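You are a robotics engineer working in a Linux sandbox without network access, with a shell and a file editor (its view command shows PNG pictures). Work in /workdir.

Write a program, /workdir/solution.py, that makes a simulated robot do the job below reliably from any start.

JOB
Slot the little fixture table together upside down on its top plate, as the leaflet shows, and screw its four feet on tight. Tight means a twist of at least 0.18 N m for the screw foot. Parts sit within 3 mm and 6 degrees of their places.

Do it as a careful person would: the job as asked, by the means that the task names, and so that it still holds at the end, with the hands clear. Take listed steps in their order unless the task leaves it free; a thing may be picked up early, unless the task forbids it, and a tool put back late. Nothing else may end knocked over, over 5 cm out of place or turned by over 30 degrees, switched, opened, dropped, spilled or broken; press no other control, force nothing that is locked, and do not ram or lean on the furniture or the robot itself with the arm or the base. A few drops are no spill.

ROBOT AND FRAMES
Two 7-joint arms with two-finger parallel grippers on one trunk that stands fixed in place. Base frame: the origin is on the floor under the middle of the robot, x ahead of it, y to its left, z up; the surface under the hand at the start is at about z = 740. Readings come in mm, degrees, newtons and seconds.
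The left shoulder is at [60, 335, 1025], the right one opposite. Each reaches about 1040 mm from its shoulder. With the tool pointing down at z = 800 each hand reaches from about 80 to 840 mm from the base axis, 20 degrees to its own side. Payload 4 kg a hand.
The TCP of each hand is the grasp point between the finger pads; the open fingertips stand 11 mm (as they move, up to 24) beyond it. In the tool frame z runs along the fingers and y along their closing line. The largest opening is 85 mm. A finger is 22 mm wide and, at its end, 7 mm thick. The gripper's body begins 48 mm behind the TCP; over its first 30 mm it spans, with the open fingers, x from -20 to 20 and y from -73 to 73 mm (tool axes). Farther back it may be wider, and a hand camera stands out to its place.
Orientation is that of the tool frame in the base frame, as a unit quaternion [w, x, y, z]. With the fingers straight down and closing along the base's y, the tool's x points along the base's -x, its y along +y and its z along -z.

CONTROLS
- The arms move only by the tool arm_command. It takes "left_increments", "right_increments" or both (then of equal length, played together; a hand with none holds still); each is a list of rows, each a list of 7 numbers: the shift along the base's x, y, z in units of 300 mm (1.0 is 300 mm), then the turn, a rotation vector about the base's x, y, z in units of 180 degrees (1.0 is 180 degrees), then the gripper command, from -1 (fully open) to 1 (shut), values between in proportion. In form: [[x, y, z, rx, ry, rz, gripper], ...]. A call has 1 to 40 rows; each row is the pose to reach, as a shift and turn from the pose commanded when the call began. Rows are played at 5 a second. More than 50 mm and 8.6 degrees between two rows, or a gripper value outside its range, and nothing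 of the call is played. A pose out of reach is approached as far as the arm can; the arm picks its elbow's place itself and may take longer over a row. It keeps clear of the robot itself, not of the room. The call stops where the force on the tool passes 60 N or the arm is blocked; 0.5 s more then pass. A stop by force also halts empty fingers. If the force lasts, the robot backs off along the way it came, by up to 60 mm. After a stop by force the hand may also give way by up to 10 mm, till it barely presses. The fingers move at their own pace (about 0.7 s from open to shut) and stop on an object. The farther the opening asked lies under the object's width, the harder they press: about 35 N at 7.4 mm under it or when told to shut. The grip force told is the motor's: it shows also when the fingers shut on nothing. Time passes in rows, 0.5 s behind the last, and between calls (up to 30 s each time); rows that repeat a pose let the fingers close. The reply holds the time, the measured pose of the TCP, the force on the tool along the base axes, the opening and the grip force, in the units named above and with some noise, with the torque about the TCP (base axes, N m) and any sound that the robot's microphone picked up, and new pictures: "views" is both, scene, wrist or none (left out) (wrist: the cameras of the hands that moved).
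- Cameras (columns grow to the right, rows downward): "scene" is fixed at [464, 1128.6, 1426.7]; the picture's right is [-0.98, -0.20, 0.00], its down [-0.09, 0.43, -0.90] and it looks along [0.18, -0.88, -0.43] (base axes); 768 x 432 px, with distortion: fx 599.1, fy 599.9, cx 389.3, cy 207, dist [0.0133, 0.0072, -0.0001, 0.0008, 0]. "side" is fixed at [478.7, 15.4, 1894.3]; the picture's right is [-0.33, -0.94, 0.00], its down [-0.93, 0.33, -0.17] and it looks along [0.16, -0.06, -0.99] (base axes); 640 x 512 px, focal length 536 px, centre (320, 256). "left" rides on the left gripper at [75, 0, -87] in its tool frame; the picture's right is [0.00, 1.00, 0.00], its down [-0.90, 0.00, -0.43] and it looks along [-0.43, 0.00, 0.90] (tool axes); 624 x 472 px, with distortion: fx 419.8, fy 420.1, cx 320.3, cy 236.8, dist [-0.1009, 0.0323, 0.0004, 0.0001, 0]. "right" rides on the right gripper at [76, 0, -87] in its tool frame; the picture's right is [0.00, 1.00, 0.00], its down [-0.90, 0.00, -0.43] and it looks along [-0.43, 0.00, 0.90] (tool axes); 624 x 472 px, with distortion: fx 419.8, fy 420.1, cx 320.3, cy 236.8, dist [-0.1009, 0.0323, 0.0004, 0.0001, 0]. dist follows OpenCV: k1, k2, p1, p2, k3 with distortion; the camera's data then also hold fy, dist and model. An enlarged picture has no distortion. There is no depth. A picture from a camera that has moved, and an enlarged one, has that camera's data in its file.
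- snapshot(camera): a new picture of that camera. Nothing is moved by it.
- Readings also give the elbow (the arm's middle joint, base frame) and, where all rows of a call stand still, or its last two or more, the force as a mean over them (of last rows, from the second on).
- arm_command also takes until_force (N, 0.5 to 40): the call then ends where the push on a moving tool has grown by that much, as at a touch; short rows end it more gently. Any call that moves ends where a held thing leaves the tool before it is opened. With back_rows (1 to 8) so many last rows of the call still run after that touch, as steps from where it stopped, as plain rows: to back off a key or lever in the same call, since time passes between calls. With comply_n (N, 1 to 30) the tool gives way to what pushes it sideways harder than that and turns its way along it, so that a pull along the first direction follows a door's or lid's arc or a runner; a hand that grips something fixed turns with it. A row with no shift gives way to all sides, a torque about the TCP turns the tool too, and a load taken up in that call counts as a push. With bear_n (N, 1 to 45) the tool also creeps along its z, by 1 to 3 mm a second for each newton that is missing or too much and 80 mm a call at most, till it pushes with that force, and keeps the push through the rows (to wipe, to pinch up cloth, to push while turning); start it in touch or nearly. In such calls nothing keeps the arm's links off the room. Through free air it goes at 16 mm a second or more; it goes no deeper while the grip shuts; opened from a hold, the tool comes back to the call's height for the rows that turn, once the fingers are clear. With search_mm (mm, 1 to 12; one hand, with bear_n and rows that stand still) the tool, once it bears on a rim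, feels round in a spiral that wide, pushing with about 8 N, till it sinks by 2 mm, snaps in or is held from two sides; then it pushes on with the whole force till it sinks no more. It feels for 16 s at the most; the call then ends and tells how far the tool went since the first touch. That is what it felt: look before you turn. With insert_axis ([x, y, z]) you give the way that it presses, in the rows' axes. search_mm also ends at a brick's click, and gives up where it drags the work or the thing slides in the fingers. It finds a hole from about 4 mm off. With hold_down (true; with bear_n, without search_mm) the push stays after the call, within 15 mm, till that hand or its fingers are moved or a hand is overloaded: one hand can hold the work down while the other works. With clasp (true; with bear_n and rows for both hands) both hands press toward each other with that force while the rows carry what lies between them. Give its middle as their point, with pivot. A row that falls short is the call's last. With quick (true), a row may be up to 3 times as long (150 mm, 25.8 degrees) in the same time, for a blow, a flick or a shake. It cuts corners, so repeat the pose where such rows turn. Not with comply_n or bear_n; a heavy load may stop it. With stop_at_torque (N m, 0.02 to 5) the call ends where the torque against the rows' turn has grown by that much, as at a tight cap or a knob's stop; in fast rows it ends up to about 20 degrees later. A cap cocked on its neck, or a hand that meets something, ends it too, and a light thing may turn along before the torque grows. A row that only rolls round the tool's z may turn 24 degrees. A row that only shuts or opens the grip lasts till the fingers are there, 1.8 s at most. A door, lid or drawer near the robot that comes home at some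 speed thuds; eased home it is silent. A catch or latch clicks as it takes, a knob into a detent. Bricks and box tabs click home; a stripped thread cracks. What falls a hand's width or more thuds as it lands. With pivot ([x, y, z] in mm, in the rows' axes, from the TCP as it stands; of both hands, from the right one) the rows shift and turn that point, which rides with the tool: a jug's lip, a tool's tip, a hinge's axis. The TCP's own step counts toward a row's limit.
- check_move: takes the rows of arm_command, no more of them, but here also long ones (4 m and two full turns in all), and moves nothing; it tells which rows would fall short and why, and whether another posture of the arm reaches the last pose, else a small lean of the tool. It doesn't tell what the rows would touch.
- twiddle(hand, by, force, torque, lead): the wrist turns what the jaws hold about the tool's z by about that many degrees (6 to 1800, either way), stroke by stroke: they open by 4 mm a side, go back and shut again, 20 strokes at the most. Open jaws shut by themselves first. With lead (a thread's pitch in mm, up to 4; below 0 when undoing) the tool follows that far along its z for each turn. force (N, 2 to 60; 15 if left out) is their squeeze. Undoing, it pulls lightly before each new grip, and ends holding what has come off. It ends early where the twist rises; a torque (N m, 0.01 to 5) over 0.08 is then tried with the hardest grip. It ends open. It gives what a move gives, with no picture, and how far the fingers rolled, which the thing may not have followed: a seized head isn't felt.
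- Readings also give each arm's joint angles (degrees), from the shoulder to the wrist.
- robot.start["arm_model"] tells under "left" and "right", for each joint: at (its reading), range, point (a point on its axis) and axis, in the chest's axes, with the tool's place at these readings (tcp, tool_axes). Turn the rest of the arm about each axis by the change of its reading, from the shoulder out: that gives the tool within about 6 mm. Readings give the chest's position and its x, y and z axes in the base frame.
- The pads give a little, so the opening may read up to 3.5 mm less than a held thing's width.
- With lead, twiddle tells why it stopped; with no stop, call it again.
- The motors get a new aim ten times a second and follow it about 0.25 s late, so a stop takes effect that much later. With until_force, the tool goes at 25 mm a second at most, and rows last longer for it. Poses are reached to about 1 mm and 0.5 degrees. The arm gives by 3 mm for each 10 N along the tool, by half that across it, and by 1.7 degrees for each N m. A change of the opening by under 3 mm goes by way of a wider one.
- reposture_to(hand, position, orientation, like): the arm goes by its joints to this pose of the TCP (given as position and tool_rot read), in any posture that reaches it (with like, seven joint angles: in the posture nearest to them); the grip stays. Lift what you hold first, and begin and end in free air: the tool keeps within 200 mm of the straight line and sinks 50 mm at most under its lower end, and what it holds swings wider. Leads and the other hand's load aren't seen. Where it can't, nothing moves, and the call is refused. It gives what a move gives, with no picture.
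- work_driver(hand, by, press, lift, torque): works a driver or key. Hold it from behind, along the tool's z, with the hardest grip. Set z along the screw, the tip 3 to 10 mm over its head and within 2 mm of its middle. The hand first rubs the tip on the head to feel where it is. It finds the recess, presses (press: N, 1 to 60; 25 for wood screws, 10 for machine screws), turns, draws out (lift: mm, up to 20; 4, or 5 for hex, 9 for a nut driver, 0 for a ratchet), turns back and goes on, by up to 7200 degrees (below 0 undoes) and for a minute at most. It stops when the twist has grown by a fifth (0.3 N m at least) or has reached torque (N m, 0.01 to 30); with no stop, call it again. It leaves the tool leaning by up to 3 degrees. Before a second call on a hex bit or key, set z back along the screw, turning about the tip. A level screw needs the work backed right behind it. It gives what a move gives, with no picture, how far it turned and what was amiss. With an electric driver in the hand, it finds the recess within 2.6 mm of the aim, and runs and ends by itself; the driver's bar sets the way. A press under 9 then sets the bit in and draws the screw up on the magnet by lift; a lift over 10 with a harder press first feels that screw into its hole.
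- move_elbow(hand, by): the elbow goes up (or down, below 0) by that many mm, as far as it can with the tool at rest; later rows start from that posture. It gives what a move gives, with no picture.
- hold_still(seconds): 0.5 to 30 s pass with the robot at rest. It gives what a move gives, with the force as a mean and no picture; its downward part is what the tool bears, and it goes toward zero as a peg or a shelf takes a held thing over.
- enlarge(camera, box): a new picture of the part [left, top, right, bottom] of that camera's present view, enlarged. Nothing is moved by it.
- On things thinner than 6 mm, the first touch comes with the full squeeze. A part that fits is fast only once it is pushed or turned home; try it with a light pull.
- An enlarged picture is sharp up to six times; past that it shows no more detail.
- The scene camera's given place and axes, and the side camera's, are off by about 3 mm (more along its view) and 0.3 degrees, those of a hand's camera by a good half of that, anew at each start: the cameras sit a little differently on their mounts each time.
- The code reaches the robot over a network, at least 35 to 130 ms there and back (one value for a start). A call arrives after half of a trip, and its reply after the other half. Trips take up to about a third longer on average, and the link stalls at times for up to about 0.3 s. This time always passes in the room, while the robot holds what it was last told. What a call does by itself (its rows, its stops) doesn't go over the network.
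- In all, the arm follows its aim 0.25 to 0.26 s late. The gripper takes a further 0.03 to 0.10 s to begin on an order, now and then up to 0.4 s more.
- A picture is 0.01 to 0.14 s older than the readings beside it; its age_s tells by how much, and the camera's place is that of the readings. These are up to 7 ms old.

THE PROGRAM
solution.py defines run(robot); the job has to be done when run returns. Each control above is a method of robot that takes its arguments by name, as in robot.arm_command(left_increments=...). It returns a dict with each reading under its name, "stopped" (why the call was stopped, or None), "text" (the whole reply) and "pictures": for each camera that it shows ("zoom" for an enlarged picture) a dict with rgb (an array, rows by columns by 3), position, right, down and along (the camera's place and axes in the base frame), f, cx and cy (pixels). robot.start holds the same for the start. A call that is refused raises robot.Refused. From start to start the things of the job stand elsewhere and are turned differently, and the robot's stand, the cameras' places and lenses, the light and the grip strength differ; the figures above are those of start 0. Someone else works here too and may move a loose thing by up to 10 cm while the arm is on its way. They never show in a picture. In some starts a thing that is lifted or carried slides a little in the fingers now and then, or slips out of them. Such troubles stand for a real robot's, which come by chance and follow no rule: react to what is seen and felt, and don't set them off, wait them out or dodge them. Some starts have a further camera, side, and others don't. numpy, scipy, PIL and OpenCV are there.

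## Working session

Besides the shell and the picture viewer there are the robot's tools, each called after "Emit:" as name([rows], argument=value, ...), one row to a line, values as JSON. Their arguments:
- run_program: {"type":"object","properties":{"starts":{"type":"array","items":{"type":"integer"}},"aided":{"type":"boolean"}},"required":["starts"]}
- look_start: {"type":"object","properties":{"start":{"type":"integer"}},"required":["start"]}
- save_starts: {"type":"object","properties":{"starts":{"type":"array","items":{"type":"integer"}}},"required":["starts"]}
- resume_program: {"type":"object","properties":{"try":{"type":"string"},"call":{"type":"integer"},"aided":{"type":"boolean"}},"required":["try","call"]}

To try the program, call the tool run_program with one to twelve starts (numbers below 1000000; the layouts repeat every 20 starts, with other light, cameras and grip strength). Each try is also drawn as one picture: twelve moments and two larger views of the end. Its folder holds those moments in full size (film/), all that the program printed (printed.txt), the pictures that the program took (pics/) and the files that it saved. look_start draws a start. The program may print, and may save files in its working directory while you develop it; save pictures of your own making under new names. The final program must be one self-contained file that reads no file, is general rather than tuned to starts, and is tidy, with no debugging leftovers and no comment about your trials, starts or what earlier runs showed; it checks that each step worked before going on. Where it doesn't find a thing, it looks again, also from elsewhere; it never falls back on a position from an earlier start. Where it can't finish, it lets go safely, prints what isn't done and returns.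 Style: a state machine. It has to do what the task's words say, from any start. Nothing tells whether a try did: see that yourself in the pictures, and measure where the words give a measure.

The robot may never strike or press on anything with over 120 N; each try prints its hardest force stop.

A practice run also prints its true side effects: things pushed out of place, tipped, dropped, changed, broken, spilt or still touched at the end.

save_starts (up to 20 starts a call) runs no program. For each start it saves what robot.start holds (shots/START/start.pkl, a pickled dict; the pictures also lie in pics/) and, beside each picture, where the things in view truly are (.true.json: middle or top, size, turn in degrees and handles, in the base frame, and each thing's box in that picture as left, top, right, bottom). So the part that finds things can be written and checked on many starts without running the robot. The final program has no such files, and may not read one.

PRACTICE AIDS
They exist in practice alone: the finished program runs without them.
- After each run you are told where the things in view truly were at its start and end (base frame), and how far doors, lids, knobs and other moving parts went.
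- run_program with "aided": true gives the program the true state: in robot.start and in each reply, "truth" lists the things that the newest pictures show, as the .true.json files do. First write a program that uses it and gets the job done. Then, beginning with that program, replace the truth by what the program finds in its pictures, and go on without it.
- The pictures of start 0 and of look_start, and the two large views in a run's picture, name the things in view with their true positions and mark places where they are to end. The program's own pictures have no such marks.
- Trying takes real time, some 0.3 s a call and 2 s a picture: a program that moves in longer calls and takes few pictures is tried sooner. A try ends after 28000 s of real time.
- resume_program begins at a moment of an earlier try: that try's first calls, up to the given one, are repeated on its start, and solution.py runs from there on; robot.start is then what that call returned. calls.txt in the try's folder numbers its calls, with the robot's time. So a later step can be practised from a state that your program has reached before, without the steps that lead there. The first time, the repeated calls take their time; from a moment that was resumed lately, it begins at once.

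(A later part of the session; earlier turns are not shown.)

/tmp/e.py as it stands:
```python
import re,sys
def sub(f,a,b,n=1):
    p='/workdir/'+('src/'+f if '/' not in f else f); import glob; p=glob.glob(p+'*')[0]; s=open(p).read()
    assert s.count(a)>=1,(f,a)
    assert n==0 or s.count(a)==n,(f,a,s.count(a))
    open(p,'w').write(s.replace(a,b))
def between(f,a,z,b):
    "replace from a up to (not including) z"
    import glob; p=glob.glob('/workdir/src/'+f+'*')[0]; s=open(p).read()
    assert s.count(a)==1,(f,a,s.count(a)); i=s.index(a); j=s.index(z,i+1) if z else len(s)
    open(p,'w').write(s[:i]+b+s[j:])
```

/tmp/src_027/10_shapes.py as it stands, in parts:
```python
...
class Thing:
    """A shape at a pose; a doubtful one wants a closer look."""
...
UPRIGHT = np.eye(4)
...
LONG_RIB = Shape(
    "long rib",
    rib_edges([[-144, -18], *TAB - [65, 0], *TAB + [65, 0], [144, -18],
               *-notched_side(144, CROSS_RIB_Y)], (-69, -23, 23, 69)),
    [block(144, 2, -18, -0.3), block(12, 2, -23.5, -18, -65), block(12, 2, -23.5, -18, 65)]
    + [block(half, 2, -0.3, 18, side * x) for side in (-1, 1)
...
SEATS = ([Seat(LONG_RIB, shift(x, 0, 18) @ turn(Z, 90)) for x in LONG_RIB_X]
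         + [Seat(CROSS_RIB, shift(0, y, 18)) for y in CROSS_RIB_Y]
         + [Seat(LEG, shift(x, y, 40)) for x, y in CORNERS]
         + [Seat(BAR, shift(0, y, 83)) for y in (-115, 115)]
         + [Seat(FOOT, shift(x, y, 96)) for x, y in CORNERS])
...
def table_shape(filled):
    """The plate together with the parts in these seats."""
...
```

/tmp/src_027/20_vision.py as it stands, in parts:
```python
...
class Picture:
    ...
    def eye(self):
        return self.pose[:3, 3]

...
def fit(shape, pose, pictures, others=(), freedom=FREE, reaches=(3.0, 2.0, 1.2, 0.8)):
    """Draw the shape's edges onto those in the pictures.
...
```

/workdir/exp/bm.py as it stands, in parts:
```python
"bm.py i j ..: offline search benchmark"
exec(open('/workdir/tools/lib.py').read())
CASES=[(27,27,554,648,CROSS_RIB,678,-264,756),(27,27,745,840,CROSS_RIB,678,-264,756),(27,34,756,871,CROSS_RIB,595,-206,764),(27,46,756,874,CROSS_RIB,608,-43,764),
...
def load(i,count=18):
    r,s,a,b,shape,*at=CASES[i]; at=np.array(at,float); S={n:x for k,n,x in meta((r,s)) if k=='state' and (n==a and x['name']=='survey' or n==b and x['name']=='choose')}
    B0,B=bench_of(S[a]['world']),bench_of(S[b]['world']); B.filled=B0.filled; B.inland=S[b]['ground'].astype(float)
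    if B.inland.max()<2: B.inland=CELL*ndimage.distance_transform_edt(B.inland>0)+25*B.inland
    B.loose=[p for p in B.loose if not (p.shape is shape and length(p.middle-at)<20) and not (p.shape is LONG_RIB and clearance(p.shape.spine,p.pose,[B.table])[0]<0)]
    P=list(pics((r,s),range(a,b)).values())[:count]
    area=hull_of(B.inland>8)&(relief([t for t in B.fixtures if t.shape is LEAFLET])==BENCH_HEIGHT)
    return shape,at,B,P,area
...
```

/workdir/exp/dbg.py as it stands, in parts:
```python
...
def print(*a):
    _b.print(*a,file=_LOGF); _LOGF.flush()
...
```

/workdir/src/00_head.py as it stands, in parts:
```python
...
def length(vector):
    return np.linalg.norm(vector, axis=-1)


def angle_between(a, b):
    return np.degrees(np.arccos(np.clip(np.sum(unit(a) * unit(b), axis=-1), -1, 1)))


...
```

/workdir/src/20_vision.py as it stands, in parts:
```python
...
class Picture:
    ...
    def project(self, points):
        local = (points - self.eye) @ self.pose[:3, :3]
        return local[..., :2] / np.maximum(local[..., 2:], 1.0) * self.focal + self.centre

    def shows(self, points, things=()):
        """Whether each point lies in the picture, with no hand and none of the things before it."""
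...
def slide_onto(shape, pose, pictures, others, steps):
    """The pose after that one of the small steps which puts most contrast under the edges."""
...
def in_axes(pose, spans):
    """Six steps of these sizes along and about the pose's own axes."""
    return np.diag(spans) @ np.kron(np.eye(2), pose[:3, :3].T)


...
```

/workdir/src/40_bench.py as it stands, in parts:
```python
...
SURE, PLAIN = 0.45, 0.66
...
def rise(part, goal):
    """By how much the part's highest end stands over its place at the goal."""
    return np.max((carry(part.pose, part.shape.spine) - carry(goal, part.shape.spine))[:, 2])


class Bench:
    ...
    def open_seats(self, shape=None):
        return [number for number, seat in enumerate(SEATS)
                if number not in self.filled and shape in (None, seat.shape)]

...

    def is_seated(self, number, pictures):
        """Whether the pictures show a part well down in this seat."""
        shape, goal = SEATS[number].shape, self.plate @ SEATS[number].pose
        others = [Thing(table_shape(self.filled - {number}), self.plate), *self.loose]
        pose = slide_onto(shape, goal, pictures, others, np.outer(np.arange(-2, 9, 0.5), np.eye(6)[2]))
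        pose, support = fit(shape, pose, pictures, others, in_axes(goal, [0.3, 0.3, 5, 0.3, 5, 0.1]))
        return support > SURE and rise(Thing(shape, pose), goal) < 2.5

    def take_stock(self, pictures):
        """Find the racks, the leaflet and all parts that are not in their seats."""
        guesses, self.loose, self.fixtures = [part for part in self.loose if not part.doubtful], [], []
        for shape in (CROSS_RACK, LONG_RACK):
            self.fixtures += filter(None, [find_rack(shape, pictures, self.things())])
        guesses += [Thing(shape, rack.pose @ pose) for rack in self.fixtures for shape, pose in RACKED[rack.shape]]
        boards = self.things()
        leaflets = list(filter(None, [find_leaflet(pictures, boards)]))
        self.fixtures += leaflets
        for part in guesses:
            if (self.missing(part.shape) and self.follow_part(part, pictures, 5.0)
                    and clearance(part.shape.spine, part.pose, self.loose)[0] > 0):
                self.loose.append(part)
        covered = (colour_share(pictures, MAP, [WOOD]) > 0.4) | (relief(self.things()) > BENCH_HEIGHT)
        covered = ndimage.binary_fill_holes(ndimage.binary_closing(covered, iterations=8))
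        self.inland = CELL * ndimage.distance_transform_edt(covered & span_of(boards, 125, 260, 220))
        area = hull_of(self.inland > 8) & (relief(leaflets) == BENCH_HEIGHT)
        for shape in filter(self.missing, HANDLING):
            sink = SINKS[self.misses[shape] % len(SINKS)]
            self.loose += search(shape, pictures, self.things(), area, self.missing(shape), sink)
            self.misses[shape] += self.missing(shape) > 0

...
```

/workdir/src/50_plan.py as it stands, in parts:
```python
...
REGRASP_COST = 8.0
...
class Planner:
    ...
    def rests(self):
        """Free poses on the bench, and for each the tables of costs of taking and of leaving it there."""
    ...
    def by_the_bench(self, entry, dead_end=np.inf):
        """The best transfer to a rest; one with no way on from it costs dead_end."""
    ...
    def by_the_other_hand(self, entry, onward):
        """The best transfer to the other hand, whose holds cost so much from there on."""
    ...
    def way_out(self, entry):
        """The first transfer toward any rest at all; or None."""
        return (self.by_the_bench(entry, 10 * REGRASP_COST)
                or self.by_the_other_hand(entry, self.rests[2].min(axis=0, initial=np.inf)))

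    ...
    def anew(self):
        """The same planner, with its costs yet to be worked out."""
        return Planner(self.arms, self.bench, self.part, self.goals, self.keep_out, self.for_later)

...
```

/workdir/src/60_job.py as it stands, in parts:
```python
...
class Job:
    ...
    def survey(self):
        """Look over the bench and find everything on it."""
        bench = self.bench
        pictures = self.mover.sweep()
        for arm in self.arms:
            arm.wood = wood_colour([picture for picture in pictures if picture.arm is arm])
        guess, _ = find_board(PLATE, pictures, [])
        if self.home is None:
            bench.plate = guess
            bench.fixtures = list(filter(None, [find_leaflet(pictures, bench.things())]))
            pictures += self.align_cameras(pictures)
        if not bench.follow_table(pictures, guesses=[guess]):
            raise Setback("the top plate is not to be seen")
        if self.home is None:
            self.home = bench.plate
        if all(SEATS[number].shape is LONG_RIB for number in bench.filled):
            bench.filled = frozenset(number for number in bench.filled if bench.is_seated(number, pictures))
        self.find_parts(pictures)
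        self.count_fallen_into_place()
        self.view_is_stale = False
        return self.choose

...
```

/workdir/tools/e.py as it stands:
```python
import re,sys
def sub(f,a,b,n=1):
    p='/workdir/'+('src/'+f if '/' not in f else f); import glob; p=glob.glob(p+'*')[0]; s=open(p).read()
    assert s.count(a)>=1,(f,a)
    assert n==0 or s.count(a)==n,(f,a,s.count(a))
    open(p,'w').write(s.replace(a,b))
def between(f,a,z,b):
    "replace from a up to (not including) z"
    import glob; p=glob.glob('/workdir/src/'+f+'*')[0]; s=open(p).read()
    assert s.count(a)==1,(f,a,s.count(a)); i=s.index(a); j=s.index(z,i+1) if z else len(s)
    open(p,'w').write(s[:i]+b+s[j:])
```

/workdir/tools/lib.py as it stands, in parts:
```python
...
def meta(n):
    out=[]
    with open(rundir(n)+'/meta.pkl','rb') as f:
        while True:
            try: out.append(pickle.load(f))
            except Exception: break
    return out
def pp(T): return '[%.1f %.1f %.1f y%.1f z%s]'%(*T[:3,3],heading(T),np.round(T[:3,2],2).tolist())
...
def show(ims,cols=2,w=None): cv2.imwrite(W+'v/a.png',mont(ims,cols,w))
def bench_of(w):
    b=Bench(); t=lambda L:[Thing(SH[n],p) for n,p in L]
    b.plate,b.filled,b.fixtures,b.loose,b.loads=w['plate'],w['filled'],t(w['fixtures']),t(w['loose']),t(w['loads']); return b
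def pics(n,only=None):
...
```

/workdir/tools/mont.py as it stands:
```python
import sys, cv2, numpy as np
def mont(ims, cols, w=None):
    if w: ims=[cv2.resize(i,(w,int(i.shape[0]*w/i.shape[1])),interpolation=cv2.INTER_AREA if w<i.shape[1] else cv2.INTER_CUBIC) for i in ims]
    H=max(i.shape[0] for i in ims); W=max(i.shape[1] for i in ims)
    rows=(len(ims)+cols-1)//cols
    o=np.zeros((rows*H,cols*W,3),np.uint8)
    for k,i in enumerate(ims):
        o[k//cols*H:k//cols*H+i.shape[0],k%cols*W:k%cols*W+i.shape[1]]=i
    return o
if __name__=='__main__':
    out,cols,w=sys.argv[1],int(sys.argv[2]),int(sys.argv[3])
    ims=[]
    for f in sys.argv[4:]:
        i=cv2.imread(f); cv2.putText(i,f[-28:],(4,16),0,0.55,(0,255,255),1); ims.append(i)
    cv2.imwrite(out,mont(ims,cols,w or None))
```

```bash
cd /workdir; cat src/15_hand.py src/50_plan.py
```

```text
# ---------------------------------------------------------------- the hand and its grasps

DOWN = turn(Y, 180)
BACKED_OFF = shift(z=-58)
HOVER = 20.0
WIDEST, NEARLY_SHUT = 85.0, 1.0
HALF_PAD = 11.0
HAND_BODY = [block(20, 70, -92, -48), peg(44, -340, -92), block(22, 20, -125, -78, 80),
             block(22, 46, -175, -122, 60), block(12, 20, -125, -78, -44)]

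Grasp = namedtuple("Grasp", "pose width opening cost square thin")
Handling = namedtuple("Handling", "grasps period entry lean rests")


def finger_reach(opening):
    """How far the fingertips stand beyond the TCP at this opening."""
    return np.sqrt(57.15 ** 2 - (opening / 2 - 5) ** 2) - 32.8


def finger_blocks(opening):
    """Tips, fingers, knuckles and the links behind them, in pairs."""
    tip, inner = finger_reach(opening), opening / 2
    return [block(half, (outer - start) / 2, tip - high, tip - low, 0, side * (inner + (outer + start) / 2))
            for half, start, outer, low, high in ((HALF_PAD, 0, 7.5, 0, 6), (HALF_PAD, 0, 14, 6, 39),
                                                  (18, 1, 33, 39, 62), (19, 10, max(64 - inner, 33), 56, 72))
            for side in (-1, 1)]


def hand_shape(opening):
    return Shape("hand", [], finger_blocks(opening) + HAND_BODY)


def halo(blocks, margin):
    """Points at a margin round the blocks, so close that nothing thin gets between them."""
    return skin_of(np.add(blocks, [0, 0, 0, margin, margin, margin, margin]), 2 * margin + 3)


@lru_cache(maxsize=64)
def hand_skin(*openings):
    """Points round the hand at each of these openings."""
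    fingers = np.array([finger_blocks(opening) for opening in set(openings)])
    return np.concatenate([halo(fingers[:, first:last].reshape(-1, 7), margin)
                           for first, last, margin in ((0, 2, 1.2), (2, 4, 2.0), (4, 8, 5.0))]
                          + [halo(HAND_BODY, 10.0)])


def clearance(skin, poses, obstacles, limit=30.0):
    """For each of a stack of poses, the least distance between the skin and the obstacles."""
    def least(batch):
        points = carry(batch, skin)
        low, high = points.min(axis=(0, 1)) - limit, points.max(axis=(0, 1)) + limit
        gaps = np.full(len(batch), float(limit))
        for thing, corners in zip(obstacles, bounds):
            if np.all((corners.min(axis=0) < high) & (corners.max(axis=0) > low)):
                gaps = np.minimum(gaps, thing.distance(points, limit).min(axis=-1))
        return gaps

    bounds = [carry(thing.pose, thing.shape.corners()) for thing in obstacles]
    return in_batches(least, np.reshape(poses, (-1, 4, 4)), 4)


def both_ways(angles):
    return sorted({*angles, *np.negative(angles)})


def pinches(frames, width, depth, tilts, skews=(0,), cost=0.0, play=18):
    """Grasps from above each frame that shut along its y, the pads reaching so deep under its origin.

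    A tilt leans the hand about the closing line and a skew across it.  A grasp with no depth is
    for a thin thing: the fingertips feel for the ground beside it.
    """
    grasps = []
    for frame, tilt, skew, roll in itertools.product(frames, both_ways(tilts), both_ways(skews), (0, 180)):
        corner = HALF_PAD * np.sign(tilt)
        pose = (frame @ turn(X, skew) @ shift(corner * max(0, 1 - abs(tilt) / 45), 0, -depth) @ turn(Y, tilt)
                @ shift(-corner, 0, finger_reach(width)) @ DOWN @ turn(Z, roll))
        awkwardness = (cost + abs(frame[0, 3]) / 10 + (tilt / 22) ** 2
                       + abs(skew) / 4 + (skew / 12) ** 4 * (1 + abs(tilt) / 8) * (not depth))
        grasps.append(Grasp(pose, width, width + play, awkwardness, abs(skew) < 5, not depth))
    return grasps


def along_length(offsets, rolls, height=0):
    return [shift(x) @ turn(X, roll) @ shift(z=height) for x in both_ways(offsets) for roll in rolls]


PRESSES = pinches([turn(Z, yaw) for yaw in range(0, 180, 15)], NEARLY_SHUT, 0, (0, 15, 30, 45))
RIB_GRASPS = (pinches(along_length((0, 22), (0, 180)), 4, 4, (0, 10, 20, 30, 38))
              + pinches(along_length((0, 22, 44), (0, 180), 18), 4, 9, (0, 15, 30), cost=5.0, play=10)
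              + pinches(along_length((0, 22, 44), (90, -90)), 36, 0, (0, 12), (0, 8), play=9))
BAR_GRASPS = (pinches(along_length((0, 25), (0,)), 24, 0, (0, 8, 16, 24), (0, 4, 8, 12, 15, 17.5), play=9)
              + pinches(along_length((48,), (0,)), 24, 0, (0, 16), (0, 8), cost=2.0, play=9)
              + pinches(along_length((22,), (90, -90)), 6, 4, (0, 15, 30)))
LEG_SIDES = [turn(Z, yaw) @ shift(z=10) @ turn(Y, 90) for yaw in range(0, 360, 90)]
LEG_GRASPS = (pinches([shift(z=20) @ turn(Z, yaw) for yaw in (0, 90)], 30, 12, (0, 10, 20, 30, 40, 50))
              + pinches(LEG_SIDES, 30, 11, (0, 20, 35, 45, 55))
              + pinches(LEG_SIDES, 30, 3, (0, 25, 45), (0, 10, 20), cost=2.0)
              + pinches([shift(z=z) @ side for z in (20, -20, -38) for side in LEG_SIDES], 30, 6,
                        (0, 30, 45), (0, 12), cost=4.0, play=12))
FOOT_FACES = [turn(Z, yaw) @ turn(Y, pitch) for yaw in range(0, 180, 15) for pitch in (0, 180)]
FOOT_RIMS = [turn(Z, yaw) @ turn(X, 90) for yaw in range(0, 360, 15)]
FOOT_GRASPS = (pinches(FOOT_FACES, 34, 6.5, (0, 12, 24, 36, 48, 58))
               + pinches(FOOT_FACES, 34, 1.5, (0, 24), cost=2.0, play=9)
               + pinches([frame @ turn(Z, 90) for frame in FOOT_RIMS[::2]], 34, 5, (0,), cost=2.0, play=9)
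               + pinches(FOOT_RIMS, 19, 6, (0,), cost=3.0) + pinches(FOOT_RIMS, 19, -2, (0,), cost=5.0, play=9))

# For each part: its grasps, the turn after which it looks the same, how deep it goes into its
# seat, how far the hand may lean there, and the ways in which it may be set down on the bench.
HANDLING = {
    LONG_RIB: Handling(RIB_GRASPS, 180, 5.5, 40, along_length((0,), (90, -90))),
    CROSS_RIB: Handling(RIB_GRASPS, 180, 36.0, 40, along_length((0,), (90, -90))),
    LEG: Handling(LEG_GRASPS, 90, 36.0, 32, [UPRIGHT] + [turn(Y, 90) @ turn(Z, yaw) for yaw in range(0, 360, 90)]),
    BAR: Handling(BAR_GRASPS, 180, 18.0, 26, [UPRIGHT]),
    FOOT: Handling(FOOT_GRASPS, 90, 12.0, 2, [UPRIGHT, turn(Y, 180)]),
}


# ---------------------------------------------------------------- the way of a part to its seat

STEEPEST_LEAN = 62.0
REGRASP_COST = 8.0
MEETINGS = np.array([shift(x, y, 950) @ turn(vector) for x in (600, 690) for y in (-140, 0, 140)
                     for vector in Rotation.random(500, random_state=0).as_rotvec(degrees=True)])

# A part is taken by the arm with the grasp.  It then goes to the rest, or to the meeting where
# the other arm takes it with the second grasp, or else to its seat.
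Transfer = namedtuple("Transfer", "arm grasp rest meeting second", defaults=(None, None, None))

# The arm presses its fingertips on a part at the tool's pose and draws it along by the shifts.
Drag = namedtuple("Drag", "arm tool shifts")


def cheapest(costs, count):
    """The indices of up to so many finite costs, from the lowest on."""
    order = np.argsort(costs, axis=None)[:min(count, np.isfinite(costs).sum())]
    return zip(*np.unravel_index(order, costs.shape))


def has_room(grasp, pose, obstacles):
    """Whether a hand can come, shut, open and go, where it holds a part at this pose."""
    tool = pose @ grasp.pose
    return clearance(hand_skin(grasp.opening, grasp.width), [tool, tool @ BACKED_OFF], obstacles, 1.0).min() > 0


def leaving_pose(grasp, rest):
    """Where a part is let go for its rest: a skewed hand meets the ground with a fingertip first."""
    return rest if grasp.square else raised(rest, 8)


def turns_of(shape, pose):
    return np.array([pose @ turn(Z, yaw) for yaw in range(0, 360, HANDLING[shape].period)])


@lru_cache(maxsize=None)
def grasps_of(shape):
    """The grasps at which the part itself keeps clear of the hand's body."""
    grasps = HANDLING[shape].grasps
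    gaps = clearance(halo(HAND_BODY, 10.0), [grasp.pose for grasp in grasps], [Thing(shape, UPRIGHT)])
    return list(itertools.compress(grasps, gaps > 0))


class Planner:
    """Finds how the arms bring one part to a seat, if need be by way of the bench or the other hand.

    A table of costs has a row for each arm and a column for each grasp.
    """

    def __init__(self, arms, bench, part, goals, keep_out, for_later):
        self.arms, self.bench, self.part, self.goals = arms, bench, part, goals
        self.keep_out, self.for_later = keep_out, for_later
        self.handling = HANDLING[part.shape]
        self.obstacles = bench.obstacles(part)
        self.grasps = grasps_of(part.shape)
        self.poses, _, _, self.costs, self.square, _ = map(np.array, zip(*self.grasps))

    def holding(self, pose, obstacles, lift=25.0, lean=STEEPEST_LEAN):
        """The costs of holding the part at this pose and lifting it from there."""
        tools = pose @ self.poses
        costs = np.array([np.maximum(arm.strain(tools), arm.strain(raised(tools, lift))) for arm in self.arms])
        costs = np.where(angle_between(tools[:, :3, 2], -Z) < lean, costs, np.inf)
        for column in np.flatnonzero(np.isfinite(costs).any(axis=0) & bool(obstacles)):
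            if not has_room(self.grasps[column], pose, obstacles):
                costs[:, column] = np.inf
        return costs

    @cached_property
    def picking(self):
        """The costs of picking the part up; a grasp like one that has failed costs more."""
        tools = self.part.pose @ self.poses
        failures = sum((length(tools[:, :3, 3] - failed[:3, 3]) < 20) * (angle_between(tools[:, :3, 2], failed[:3, 2]) < 15)
                       * (abs(tools[:, :3, 1] @ failed[:3, 1]) > 0.9) for failed in self.bench.mishaps)
        return self.holding(self.part.pose, self.obstacles) + self.costs + 2.0 * failures

    @cached_property
    def seating(self):
        obstacles = [] if self.for_later else self.obstacles
        return np.min([self.holding(pose, obstacles, self.handling.entry + HOVER, self.handling.lean)
                       for goal in self.goals for pose in turns_of(self.part.shape, goal)], axis=0)

    @cached_property
    def rests(self):
        """Free poses on the bench, and for each the tables of costs of taking and of leaving it there."""
        poses, taking, leaving = [], [], []
        for free in self.bench.free_rests(self.part.shape, self.bench.things(self.part) + self.keep_out):
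            near = np.min([length(free[:, :2, 3] - arm.shoulder[:2]) for arm in self.arms], axis=0) < 760
            free = np.random.default_rng(0).permutation(free[near])[:250 if poses else 1000]
            costs = np.full((len(free), 2, len(self.grasps)), np.inf, np.float32)
            for column, grasp in enumerate(self.grasps if len(free) else []):
                tools = leaving_pose(grasp, free) @ grasp.pose
                floor = carry(free[0], self.part.shape.skin())[:, 2].min()
                if (angle_between(tools[0, :3, 2], -Z) < STEEPEST_LEAN
                        and carry(tools[0], hand_skin(grasp.opening))[:, 2].min() > floor):
                    costs[:, :, column] = np.transpose([arm.strain(raised(tools, HOVER)) for arm in self.arms])
            tall = np.ptp(carry(free, self.part.shape.corners())[..., 2], axis=1) > 32
            poses.append(free)
            taking.append(np.where(self.square, costs + self.costs.astype(np.float32), np.float32(np.inf)))
            leaving.append(np.where(self.square | ~tall[:, None, None], costs, np.float32(np.inf)))
        return [np.concatenate(each) for each in (poses, taking, leaving)]

    @cached_property
    def onward(self):
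        """What it costs to get to the seat from each of the rests, and from each hold."""
        _, taking, leaving = self.rests
        from_hold = self.seating.astype(np.float32)
        for _ in range(3):
            from_rest = (taking + from_hold).min(axis=(1, 2)) + REGRASP_COST
            from_hold = np.minimum(from_hold, (leaving + from_rest[:, None, None]).min(axis=0, initial=np.inf))
        return from_rest, from_hold

    def outlook(self):
        """A rough cost of the part's whole way, by which to choose among parts."""
        return min((self.picking + self.seating).min(), self.picking.min() + 3 * REGRASP_COST)

    def direct(self, entry):
        for row, column in cheapest(entry + self.seating, 0 if self.for_later else 1):
            return Transfer(self.arms[row], self.grasps[column])
        return None

    def by_the_bench(self, entry, dead_end=np.inf):
        """The best transfer to a rest; one with no way on from it costs dead_end."""
        poses, taking, leaving = self.rests
        from_rest, from_hold = self.onward
        detours = length(poses[:, :3, 3] - self.part.middle) + length(poses[:, :3, 3] - self.goals[0][:3, 3])
        arriving = leaving + entry.astype(np.float32)
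        brinks = np.maximum(130 - self.bench.inland.ravel()[cell_of(poses[:, :3, 3])], 0)
        costs = arriving.min(axis=(1, 2)) + np.minimum(from_rest, dead_end) + detours / 400 + brinks / 30
        for number, in cheapest(costs, 300):
            (row, column), = cheapest(arriving[number], 1)
            ways_on = [self.grasps[later] for _, later in cheapest(taking[number] + from_hold, 3)]
            grasp, rest = self.grasps[column], poses[number]
            if has_room(grasp, leaving_pose(grasp, rest), self.obstacles) and (
                    not ways_on or any(has_room(way_on, rest, self.obstacles) for way_on in ways_on)):
                return Transfer(self.arms[row], grasp, rest)
        return None

    def by_the_other_hand(self, entry, onward):
        """The best transfer to the other hand, whose holds cost so much from there on."""
        for row, column in cheapest(entry, 60):
            giver, grasp = self.arms[row], self.grasps[column]
            hand = Thing(hand_shape(grasp.opening), grasp.pose)
            apart = angle_between(self.poses[:, :3, 2], grasp.pose[:3, 2])
            costs = np.where(self.square & (apart > 80), onward[1 - row] + self.costs - apart / 60, np.inf)
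            for later, in cheapest(costs, 40):
                second = self.grasps[later]
                if not has_room(second, UPRIGHT, [hand]):
                    continue
                strains = sum(arm.strain(MEETINGS @ (hold.pose @ back)) for back in (UPRIGHT, BACKED_OFF)
                              for arm, hold in ((giver, grasp), (giver.other, second)))
                for number, in cheapest(strains, 20):
                    if all(has_room(hold, raised(MEETINGS[number], -40), self.obstacles) for hold in (grasp, second)):
                        if clearance(self.part.shape.skin(), MEETINGS[number], self.obstacles)[0] > 25:
                            return Transfer(giver, grasp, None, MEETINGS[number], second)
        return None

    def transfer(self, entry):
        """The first transfer on the part's way, from holds that cost so much to come by; or None."""
        if np.isinf(entry).all():
            return None
        return (self.direct(entry) or self.by_the_bench(entry) or self.by_the_other_hand(entry, self.onward[1])
                or self.by_the_bench(entry, 10 * REGRASP_COST))

    def way_out(self, entry):
        """The first transfer toward any rest at all; or None."""
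        return (self.by_the_bench(entry, 10 * REGRASP_COST)
                or self.by_the_other_hand(entry, self.rests[2].min(axis=0, initial=np.inf)))

    def hindrances(self):
        """The small loose parts that stand in the way of the best grasp which nothing else hinders."""
        small = [thing for thing in self.obstacles if thing.shape in (LEG, BAR, FOOT)]
        costs = self.holding(self.part.pose, [thing for thing in self.obstacles if thing not in small]) + self.costs
        return [thing for _, column in cheapest(costs, 1) for thing in small
                if not has_room(self.grasps[column], self.part.pose, [thing])]

    def ways_into_the_open(self):
        """Ways to slide the part along; first those that end where a hand can take it, in the most room."""
        part, inland, heights = self.part, self.bench.inland, relief(self.bench.things(self.part))
        efforts = sliding_efforts(part, heights, inland > np.clip(inland.take(cell_of(part.middle)) - 1, 0, 85))
        room = CELL * ndimage.distance_transform_edt(heights < carry(part.pose, part.shape.skin())[:, 2].min() + 4)
        farness = np.min([length(MAP[..., :2] - arm.shoulder[:2]) for arm in self.arms], axis=0)
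        costs = np.where(efforts > 14, efforts / 30 - np.minimum(room, 65) + np.maximum(farness - 740, 0) / 4, np.inf)
        cells = [cell for cell, in cheapest(costs.ravel(), costs.size)]
        ways = [way_to(cell, efforts) for cell in cells[::len(cells) // 24 + 1]]
        yield from (way for way in ways if np.isfinite(self.holding(shift(*way[-1]) @ part.pose, self.obstacles)).any())
        yield from (way for way in ways if length(way[-1]) > 25)

    def drag(self):
        """How to draw a part that no hand can take into the open; or None."""
        skin = carry(self.part.pose, self.part.shape.skin(4.0))
        spots = carry(self.part.pose, np.outer((0, -0.4, 0.4), self.part.shape.high * X))
        for shifts in self.ways_into_the_open():
            for x, y, _ in spots:
                top = shift(x, y, skin[length(skin[:, :2] - [x, y]) < 8, 2].max())
                tools = np.array([top @ press.pose for press in PRESSES])
                stations = np.array([shift(*by) @ tools for by in (HOVER * Z, shifts[0], *shifts[::-4])])
                strains = np.array([arm.strain(stations).max(axis=0) for arm in self.arms])
                for row, column in cheapest(strains + [press.cost for press in PRESSES], 100):
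                    if clearance(hand_skin(NEARLY_SHUT), stations[:, column], self.obstacles, 1.0).min() > 0:
                        return Drag(self.arms[row], tools[column], shifts)
        return None

    def anew(self):
        """The same planner, with its costs yet to be worked out."""
        return Planner(self.arms, self.bench, self.part, self.goals, self.keep_out, self.for_later)

    def hold_of(self, arm):
        """The table of costs for the part as this arm holds it."""
        return np.where([[each is arm and grasp is arm.grasp for grasp in self.grasps] for each in self.arms],
                        0.0, np.inf)
```

```bash
cd /workdir; python3 - <<'E'
exec(open('tools/e.py').read())
sub('50','''    def way_out(self, entry):
        """The first transfer toward any rest at all; or None."""
        return (self.by_the_bench(entry, 10 * REGRASP_COST)
                or self.by_the_other_hand(entry, self.rests[2].min(axis=0, initial=np.inf)))
''','''    def way_out(self, entry):
        """The first transfer toward any rest at all, if need be one where a rib stands on its edge; or None."""
        standing = self.anew()
        standing.handling = self.handling._replace(rests=[UPRIGHT])
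        return (self.by_the_bench(entry, 10 * REGRASP_COST) or standing.by_the_bench(entry, 10 * REGRASP_COST)
                or self.by_the_other_hand(entry, self.rests[2].min(axis=0, initial=np.inf)))
''')
between('40','    def is_seated(self','    def take_stock','''    def look_into(self, number, pictures):
        """The part that the pictures would have in this seat, how high it stands over its place, and its support."""
        shape, goal = SEATS[number].shape, self.plate @ SEATS[number].pose
        others = [Thing(table_shape(self.filled - {number}), self.plate), *self.loose]
        pose = slide_onto(shape, goal, pictures, others, np.outer(np.arange(-2, 9, 0.5), np.eye(6)[2]))
        pose, support = fit(shape, pose, pictures, others, in_axes(goal, [0.3, 0.3, 5, 0.3, 5, 0.1]))
        return Thing(shape, pose), rise(Thing(shape, pose), goal), support

    def is_seated(self, number, pictures, tolerance=2.5):
        """Whether the pictures show a part well down in this seat."""
        _, height, support = self.look_into(number, pictures)
        return support > SURE and height < tolerance

    def review_seats(self, pictures):
        """Strike off long ribs that have been knocked out, and note parts that have fallen into open seats."""
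        if all(SEATS[number].shape is LONG_RIB for number in self.filled):
            self.filled = frozenset(number for number in self.filled if self.is_seated(number, pictures, 7.0))
        for number in self.open_seats():
            part, _, support = self.look_into(number, pictures)
            if support > PLAIN and part.shape is SEATS[self.open_seats()[0]].shape:
                self.loose.append(part)

''')
sub('60','''        if all(SEATS[number].shape is LONG_RIB for number in bench.filled):
            bench.filled = frozenset(number for number in bench.filled if bench.is_seated(number, pictures))
''','''        bench.review_seats(pictures)
''')
E
cat src/55_moves.py; sed -n 1,140p src/30_arm.py
```

```text
# ---------------------------------------------------------------- moving and looking over the bench

TRAVEL_LEVELS = (0, 850, 890, 930, 980, 1040, 1100)
SWEEP = ((600, 520, 3), (590, 310, 3), (620, 100, 3), (820, 100, 18), (820, 310, 18), (820, 520, 18))
ROUND = ((110, 0, 330), (35, 35, 230), (-35, 12, 330), (-110, 35, 270))
SIGHTS = np.array([turn(Z, way) @ turn(Y, lean) @ turn(Z, roll - way) for lean in (2, 12, 24, 35, 46)
                   for way in range(0, 360, 30) for roll in range(0, 360, 20)])
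SIDE_SIGHTS = np.array([[turn(Z, way) @ turn(Y, lean) @ turn(Z, roll) for roll in range(0, 360, 20)]
                        for lean in (52, 60, 68) for way in range(0, 360, 12)])
EASY_JOINTS = np.array([-38.0, 12.0, -14.0, 96.0, 3.0, 73.0, 24.0])


class Mover:
    """Takes the hands round the things on the bench and round each other."""

    def __init__(self, arms, bench):
        self.arms = arms
        self.bench = bench
        self.sweeps = 0

    def obstacles(self, arm):
        return self.bench.obstacles() + list(filter(None, [arm.other.hand, arm.other.forearm, arm.other.load]))

    @staticmethod
    def clear_way(arm, goal, obstacles):
        """Stations of the lowest way to the goal that keeps off the obstacles, or None."""
        skin = arm.skin()
        ends = clearance(skin, [arm.aim, goal], obstacles)
        for margin, detour, level in itertools.product((22, 8), ([], [arm.rest]), TRAVEL_LEVELS):
            up, over = (arm.within_reach(raised(pose, max(0, level - pose[2, 3]))) for pose in (arm.aim, goal))
            stations = [up, *detour, over, goal]
            poses = np.array([arm.within_reach(pose) for pose in arm.route(stations, 20.0)])
            away = length(poses[:, None, :3, 3] - [arm.aim[:3, 3], goal[:3, 3]])
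            wanted = np.minimum((ends - 3 + 0.2 * away).min(axis=1), margin)
            bends = arm.posture(np.array([arm.aim, *poses]))[1]
            if bends.min() >= min(margin, *bends[[0, -1]] - 3) and np.all(clearance(skin, poses, obstacles) > wanted):
                return stations
        return None

    def follow_way(self, arm, goal):
        """Go a clear way to the goal, piece by piece with the elbow up; tells whether the hand got there."""
        way = self.clear_way(arm, goal, self.obstacles(arm))
        if way is None:
            return False
        poses = arm.route([*map(arm.within_reach, arm.route(way, 30.0 if arm.held else 44.0)), goal, goal])
        for piece in np.array_split(poses, len(poses) // 12 + 1):
            arm.raise_elbow()
            if not arm.can_play(piece):
                return False
            arm.play(piece)
        arm.trim(0.5)
        return True

    def try_travel(self, arm, goal, opening=None, other_stays=False):
        """Take the hand and its load to the goal, if it can be done; an empty other hand makes room."""
        other_yields = not (other_stays or arm.other.held)
        if opening is not None:
            arm.opening = opening
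        if other_yields:
            way = self.clear_way(arm, goal, self.bench.obstacles()) or [goal]
            if clearance(arm.skin(), arm.route(way), [arm.other.hand, arm.other.forearm], 60.0).min() < 40:
                self.park(arm.other)
        if not arm.twisted or length(step_between(arm.aim, goal)) < 100:
            if self.follow_way(arm, goal) or other_yields and self.park(arm.other) and self.follow_way(arm, goal):
                return True
        self.unwind(arm)
        if self.follow_way(arm, goal):
            return True
        arm.dead_ends.append(goal)
        return False

    def travel(self, arm, goal, opening=None):
        if not self.try_travel(arm, goal, opening):
            raise Setback(f"the {arm.name} hand has no clear way")

    def unwind(self, arm):
        """Bring the arm back to an easy posture, high over the bench and by its joints in short steps."""
        arm.raise_elbow()
        arm.lift(max(0, TRAVEL_LEVELS[-2] - arm.aim[2, 3]))
        change = EASY_JOINTS - arm.joints
        shares = np.linspace(0, 1, 3 * int(abs(change).max() / 60 + 1) + 1)[:, None]
        ways = [arm.joints + change * shares ** np.repeat(lags, (4, 3)) for lags in ((1, 1), (0.5, 2), (2, 0.5))]
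        gaps = [clearance(arm.skin(), list(map(arm.pose_at, way[1:])), self.obstacles(arm), 60.0).min() for way in ways]
        if max(gaps) > 15:
            for joints in ways[np.argmax(gaps)][3::3]:
                arm.reposture(joints)

    def park(self, arm):
        """Take the hand to its place of rest; tells whether it is there."""
        return length(step_between(arm.aim, arm.rest)) < 10 or self.try_travel(arm, arm.rest, other_stays=True)

    def take_viewpoint(self, arm, poses, costs, obstacles, other_stays=False):
        """Take the open hand to the cheapest of the poses that it can get to; tells whether there is one."""
        for _ in range(4):
            viewpoint = next((poses[index] for index in cheapest(costs + arm.strain(poses), 400)
                              if clearance(hand_skin(WIDEST), poses[index], obstacles)[0] > 25), None)
            if viewpoint is not None and self.try_travel(arm, viewpoint, WIDEST, other_stays):
                return True
        return False

    def sweep(self):
        """Pictures of the whole bench from above, from somewhat other places each time."""
        pictures, offset = [], [-50 * np.sin(2 * self.sweeps), 90 * np.sin(1.3 * self.sweeps), 0]
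        self.sweeps += 1
        for arm in self.arms:
            for x, y, lean in SWEEP:
                target = np.add([x, y * arm.side, BENCH_HEIGHT], offset)
                if self.try_travel(arm, arm.within_reach(arm.sighting(target, 440, turn(Y, -lean))), WIDEST):
                    pictures.append(arm.picture())
        return pictures

    def look(self, arm, target, views=ROUND):
        """Pictures of the target, from views given as (the wrist's roll, lean, distance)."""
        pictures = []
        for roll, lean, distance in views:
            poses = arm.sighting(target, distance, SIGHTS)
            costs = abs(arm.posture(poses)[2] - roll) / 10 + abs(angle_between(SIGHTS[:, :3, 2], Z) - lean) / 5
            if self.take_viewpoint(arm, poses, costs, self.bench.obstacles()):
                pictures.append(arm.picture())
        return pictures

    def nearer_arm(self, point):
        return min(self.arms, key=lambda arm: length(point - arm.shoulder))

    def watch(self, worker, part, keep_out=()):
        """Bring the other hand's camera to where it sees, from the side, the part at the worker's hand."""
        watcher, ways = worker.other, SIDE_SIGHTS[:, 0, :3, 2]
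        poses = watcher.sighting(part.middle, 280, SIDE_SIGHTS)
        edges, screens = carry(part.pose, part.shape.edges[::7, 0]), [worker.hand, *self.bench.things()]
        hidden = [np.any([thing.hides(part.middle + 280 * way, edges) for thing in screens], axis=0).mean()
                  if way[1] * watcher.side > 0.2 else np.inf for way in ways]
        if part.shape is FOOT:
            insight = length(np.cross(ways, unit(carry(worker.pose, worker.mount[:3, 3]) - part.middle)))
        else:
            insight = abs(ways @ worker.pose[:3, 1])
        costs = 10 * np.array(hidden) - 8 * np.minimum(insight, 0.65)
        costs = costs[:, None] + length(poses[..., :3, 3] - watcher.aim[:3, 3]) / 300
        if not self.take_viewpoint(watcher, poses, costs, self.obstacles(watcher) + list(keep_out), True):
            raise Setback(f"the {part.shape.name} cannot be seen from the side")


# ---------------------------------------------------------------- the arms

UPPER_ARM, FOREARM, WRIST_TO_TCP = 420.8, 314.4, 309.5
LONGEST_STRETCH = 729.0
ROW_UNITS = np.array([300.0, 300.0, 300.0, 180.0, 180.0, 180.0])
CAMERA_SQUINT = turn(Y, 19)
FOREARM_SHAPE = Shape("forearm", [], [peg(48, -45, FOREARM + 45)])


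class Setback(Exception):
    """A step went otherwise than meant; the job looks round and takes it up again."""


class Rig:
    """The robot with its newest readings."""

    def __init__(self, robot):
        self.robot = robot
        self.readings = robot.start
        self.arms = (Arm(self, "left"), Arm(self, "right"))

    def call(self, control, **arguments):
        """Run a control that gives readings; tells why it was stopped, or None."""
        try:
            self.readings = getattr(self.robot, control)(**arguments)
        except self.robot.Refused as refusal:
            raise Setback(f"{control} was refused: {refusal}") from None
        return self.readings["stopped"]

    def play(self, routes, **options):
        """Play each arm's poses as rows; tells why the arms stopped, or None."""
        for first in range(0, max(map(len, routes.values())), 40):
            parts = {arm: poses[first:first + 40] for arm, poses in routes.items()}
            stopped = self.call("arm_command", **options,
                                **{f"{arm.name}_increments": arm.rows(part) for arm, part in parts.items()})
            for arm, part in parts.items():
                arm.follow_aim(part[-1], stopped)
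            for arm in self.arms:
                arm.check_load()
            if stopped and not options:
                raise Setback(f"a free move was stopped: {stopped}")
            if stopped:
                return stopped
        return None


class Arm:
    """One arm: its readings, its load, its reach, its moves and its camera."""

    def __init__(self, rig, name):
        self.rig = rig
        self.name = name
        self.side = 1 if name == "left" else -1
        self.model = rig.readings["arm_model"][name]
        self.chest = shift(*rig.readings["chest position"])
        self.shoulder = carry(self.chest, [60, 335 * self.side, 0])
        self.dead_ends = []
        self.rest = shift(400, 500 * self.side, 1000) @ turn(Z, 180) @ DOWN
        self.opening = WIDEST
        self.aim = self.pose
        self.held = self.grasp = None
        lens = rig.robot.snapshot(camera=name)["pictures"][name]
        camera = shift(*lens["position"])
        camera[:3, :3] = Rotation.from_matrix(np.c_[lens["right"], lens["down"], lens["along"]]).as_matrix()
        self.lens = lens
        self.mount = inverse(self.pose) @ camera
        self.wood = WOOD_RGB

    def reading(self, what):
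        return np.array(self.rig.readings[f"{self.name}_{what}"], float)

    @property
    def other(self):
        return self.rig.arms[self.side > 0]

    @property
    def pose(self):
        pose = shift(*self.reading("position"))
        pose[:3, :3] = Rotation.from_quat(np.roll(self.reading("tool_rot"), -1)).as_matrix()
        return pose

    @property
    def width(self):
        return float(self.reading("grip_width"))

    @property
    def joints(self):
        return self.reading("joint angles")

    @property
    def roll(self):
        """The last joint's angle, counted so that it grows as the tool turns about its z."""
        return self.side * self.joints[6]

    @property
    def twisted(self):
        """Whether the wrist is about straight, bent over backward or rolled near to its end."""
        return self.joints[5] < 5 or abs(self.roll) > 130

    @property
    def hand(self):
        return Thing(hand_shape(self.width), self.pose)

    @property
    def forearm(self):
        wrist = carry(self.pose, -WRIST_TO_TCP * Z)
        return Thing(FOREARM_SHAPE, shift(*wrist) @ turn(swing_between(Z, self.reading("elbow") - wrist)))

    @property
    def swivel(self):
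        """How far the elbow has swung outward from its highest place."""
        span, upper_arm = self.forearm.middle - self.shoulder, self.reading("elbow") - self.shoulder
        out = unit(np.cross(Z, span))
        return np.degrees(np.arctan2(self.side * upper_arm @ out, upper_arm @ np.cross(unit(span), out)))

    @property
    def load(self):
        """The held part in the base frame; held has it in the tool's frame."""
        return self.held and Thing(self.held.shape, self.pose @ self.held.pose)

    def check_load(self):
        if self.held and self.width < self.grasp.width / 2:
            name, self.held = self.held.shape.name, None
            raise Setback(f"the {name} slipped out of the {self.name} hand")

    def skin(self):
        """Points round the hand and its load, in the tool's frame."""
        if self.held:
            return np.r_[hand_skin(self.grasp.width), carry(self.held.pose, self.held.shape.skin())]
        return hand_skin(round(self.opening))

    def pose_at(self, joints):
        """The tool's pose at these joint angles."""
        pose, tool = self.chest, shift(*self.model["tcp"])
        tool[:3, :3] = np.transpose(self.model["tool_axes"])
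        for point, axis, angle in zip(np.array(self.model["point"]), self.model["axis"], joints - self.model["at"]):
            pose = pose @ shift(*point) @ turn(axis, angle) @ shift(*-point)
        return pose @ tool
```

```bash
cd /workdir; python3 - <<'E'
exec(open('tools/e.py').read())
sub('40','''        for number in self.open_seats():
            part, _, support = self.look_into(number, pictures)
            if support > PLAIN and part.shape is SEATS[self.open_seats()[0]].shape:
                self.loose.append(part)
''','''        for number in self.open_seats() and self.open_seats(SEATS[self.open_seats()[0]].shape):
            part, _, support = self.look_into(number, pictures)
            if support > PLAIN:
                self.loose.append(part)
''')
E
ls -d runs/02[0-4]_* runs/027* | sed 's/runs.//;s/_start/:/' | tr '\n' ' '; cp -r worlds /tmp/worlds_old
```

```text
020:1 020:13 020:19 020:6 021:0 021:10 021:11 021:12 021:17 021:3 021:7 021:9 022:14 022:15 022:16 022:18 022:2 022:25 022:4 022:51 022:8 023:2 024:22 024:24 024:27 024:29 024:34 024:38 024:41 024:46 027:13 027:19 027:27 027:34 027:46 027:9 
```

```bash
cd /workdir; export OMP_NUM_THREADS=1; tools/stock 21:0 24:41 24:22 21:3 24:24 22:25 24:46 24:27 22:8 24:29 > /tmp/o0 2>&1 & tools/stock 21:10 22:51 21:12 27:13 24:34 22:15 22:16 21:17 24:38 27:19 > /tmp/o1 2>&1; wait; grep -v SEARCH /tmp/o0 /tmp/o1 -h| cut -c1-200
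```

```text
Still running in the background as job /tmp/bash_jobs.1000/0784e9c112d1 (pid 10909).
```

```bash
cat /tmp/bash_jobs.1000/0784e9c112d1/stdout; cd /workdir; python3 - <<'E'
exec(open('tools/lib.py').read())
for s in range(20):
    a,b=[bench_of(pickle.load(open(d+'/%d.pkl'%s,'rb'))) for d in ('/tmp/worlds_old','worlds')]
    for p in a.loose+a.fixtures:
        q=min([q for q in b.loose+b.fixtures if q.shape is p.shape],key=lambda q:length(q.middle-p.middle),default=None)
        if q is None or length(q.middle-p.middle)>2 or angle_between(q.pose[:3,2],p.pose[:3,2])>6: print(s,p.shape.name,pp(p.pose),q and pp(q.pose))
E
```

```text
21 0 76s missing [0, 0, 0, 0, 0] []
24 41 75s missing [0, 0, 0, 0, 0] []
24 22 61s missing [0, 0, 0, 0, 1] ['screw foot@[488.0, -255.0, 749.0] off 244']
21 3 66s missing [0, 0, 0, 0, 0] []
24 24 56s missing [0, 0, 0, 0, 0] []
22 25 57s missing [0, 0, 0, 0, 0] []
24 46 61s missing [0, 0, 0, 0, 0] []
24 27 63s missing [0, 0, 0, 0, 0] []
22 8 56s missing [0, 0, 0, 0, 0] []
24 29 62s missing [0, 0, 0, 0, 0] []
21 10 64s missing [0, 0, 0, 0, 0] []
22 51 75s missing [0, 0, 0, 0, 0] []
21 12 67s missing [0, 0, 0, 0, 0] []
27 13 66s missing [0, 0, 0, 0, 0] []
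24 34 81s missing [0, 0, 0, 0, 0] []
22 15 120s missing [0, 0, 0, 0, 0] []
22 16 81s missing [0, 0, 0, 0, 0] []
21 17 69s missing [0, 0, 0, 0, 0] []
24 38 58s missing [0, 0, 0, 0, 0] []
27 19 56s missing [0, 0, 0, 0, 0] []
1 screw foot [589.2 -32.5 750.0 y-2.6 z[-0.0, -0.0, 1.0]] [589.6 -32.2 751.4 y-65.3 z[-0.14, -0.05, 0.99]]
3 screw foot [673.0 -389.6 748.0 y149.9 z[0.01, 0.01, 1.0]] [672.9 -389.7 750.0 y-89.9 z[0.0, -0.0, 1.0]]
9 stub leg [770.1 451.4 779.8 y66.5 z[-0.04, -0.02, 1.0]] [767.6 451.0 780.0 y65.2 z[-0.0, -0.0, 1.0]]
9 stub leg [895.9 345.4 755.0 y-177.2 z[1.0, -0.0, -0.0]] [893.1 345.5 754.8 y0.0 z[1.0, -0.01, 0.0]]
10 stub leg [623.9 117.9 778.9 y91.7 z[-0.01, 0.5, 0.87]] [624.3 118.0 781.7 y-176.7 z[-0.03, 0.51, 0.86]]
11 screw foot [602.3 -230.1 752.9 y26.5 z[-0.06, 0.19, 0.98]] [602.4 -230.0 753.1 y82.7 z[-0.03, 0.4, 0.92]]
15 screw foot [505.5 -503.7 750.0 y91.2 z[0.0, -0.0, 1.0]] [505.7 -503.4 752.0 y93.0 z[-0.08, -0.33, 0.94]]
17 stub leg [674.8 289.0 779.4 y89.7 z[-0.01, 0.68, 0.73]] [674.7 291.3 778.9 y89.0 z[-0.0, 0.66, 0.75]]
17 screw foot [588.1 -378.1 750.0 y26.7 z[0.0, -0.0, 1.0]] [587.9 -378.0 752.2 y130.9 z[-0.04, -0.32, 0.95]]
19 screw foot [518.2 -483.6 751.7 y93.1 z[0.22, 0.18, -0.96]] [518.3 -483.3 750.0 y37.4 z[-0.0, 0.0, 1.0]]
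```

```bash
cd /workdir; grep -h "SEARCH screw" /tmp/o0 /tmp/o1 | cut -c20-220 | sed -n '2,3p;12p;16p;18p;20p'; cat > /tmp/p.py <<'E'
exec(open('/workdir/tools/lib.py').read())
ims=[]
for r,s,c in [(24,41,(589,-32,750)),(22,51,(602,-230,752)),(22,15,(505,-503,750)),(21,17,(588,-378,750)),(27,19,(518,-483,750))]:
    M=meta((r,s)); end=min([n for k,n,d in M if k=='state' and d['name']=='choose']+[999]); c=np.array(c,float)
    P=[p for p in pics((r,s),range(end+1)).values() if p.shows(c[None])[0]]; print(len(P))
    for p in sorted(P,key=lambda p:length(p.eye-c))[:2]:
        h=int(45*p.focal/length(p.eye-c)); u=p.project(c).astype(int); im=cv2.copyMakeBorder(p.rgb[:,:,::-1],h,h,h,h,0)[u[1]:u[1]+2*h,u[0]:u[0]+2*h]; im=cv2.resize(im,(200,200),interpolation=cv2.INTER_CUBIC); cv2.putText(im,str(s),(4,20),0,.7,(0,255,255),2); ims.append(im)
show(ims[::2]+ims[1::2],5)
E
python3 /tmp/p.py
```

```text
 [880 -240 t0] 0.85>0.85*1.00 [501 -367 t0] 0.78>0.78*1.00 [589 -32 t8] 0.78>0.78*0.85 [844 -415 t89] 0.59>0.59*1.00 | next
 [774 -559 t0] 0.85>0.85*1.00 [722 -187 t0] 0.78>0.78*1.00 [898 -370 t0] 0.77>0.77*1.00 | next
 [643 -530 t0] 0.87>0.87*1.00 [723 -557 t0] 0.85>0.85*1.00 [519 -467 t21] 0.86>0.86*0.93 [602 -229 t23] 0.80>0.80*1.00 | next (1028 -655 0.39>0.40*1.00)
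 [620 -171 t18] 0.79>0.79*1.00 [727 -135 t0] 0.78>0.78*1.00 [505 -503 t19] 0.77>0.77*1.00 [708 -493 t21] 0.76>0.76*0.96 | next
 [708 -85 t0] 0.85>0.85*1.00 [587 -378 t18] 0.84>0.84*1.00 [784 -414 t0] 0.80>0.80*1.00 [504 -255 t0] 0.79>0.79*1.00 | next
 [675 -555 t0] 0.88>0.88*1.00 [713 -199 t0] 0.78>0.78*1.00 [643 -225 t0] 0.81>0.81*0.90 [518 -483 t0] 0.80>0.80*1.00 | next
15
16
12
10
2
```

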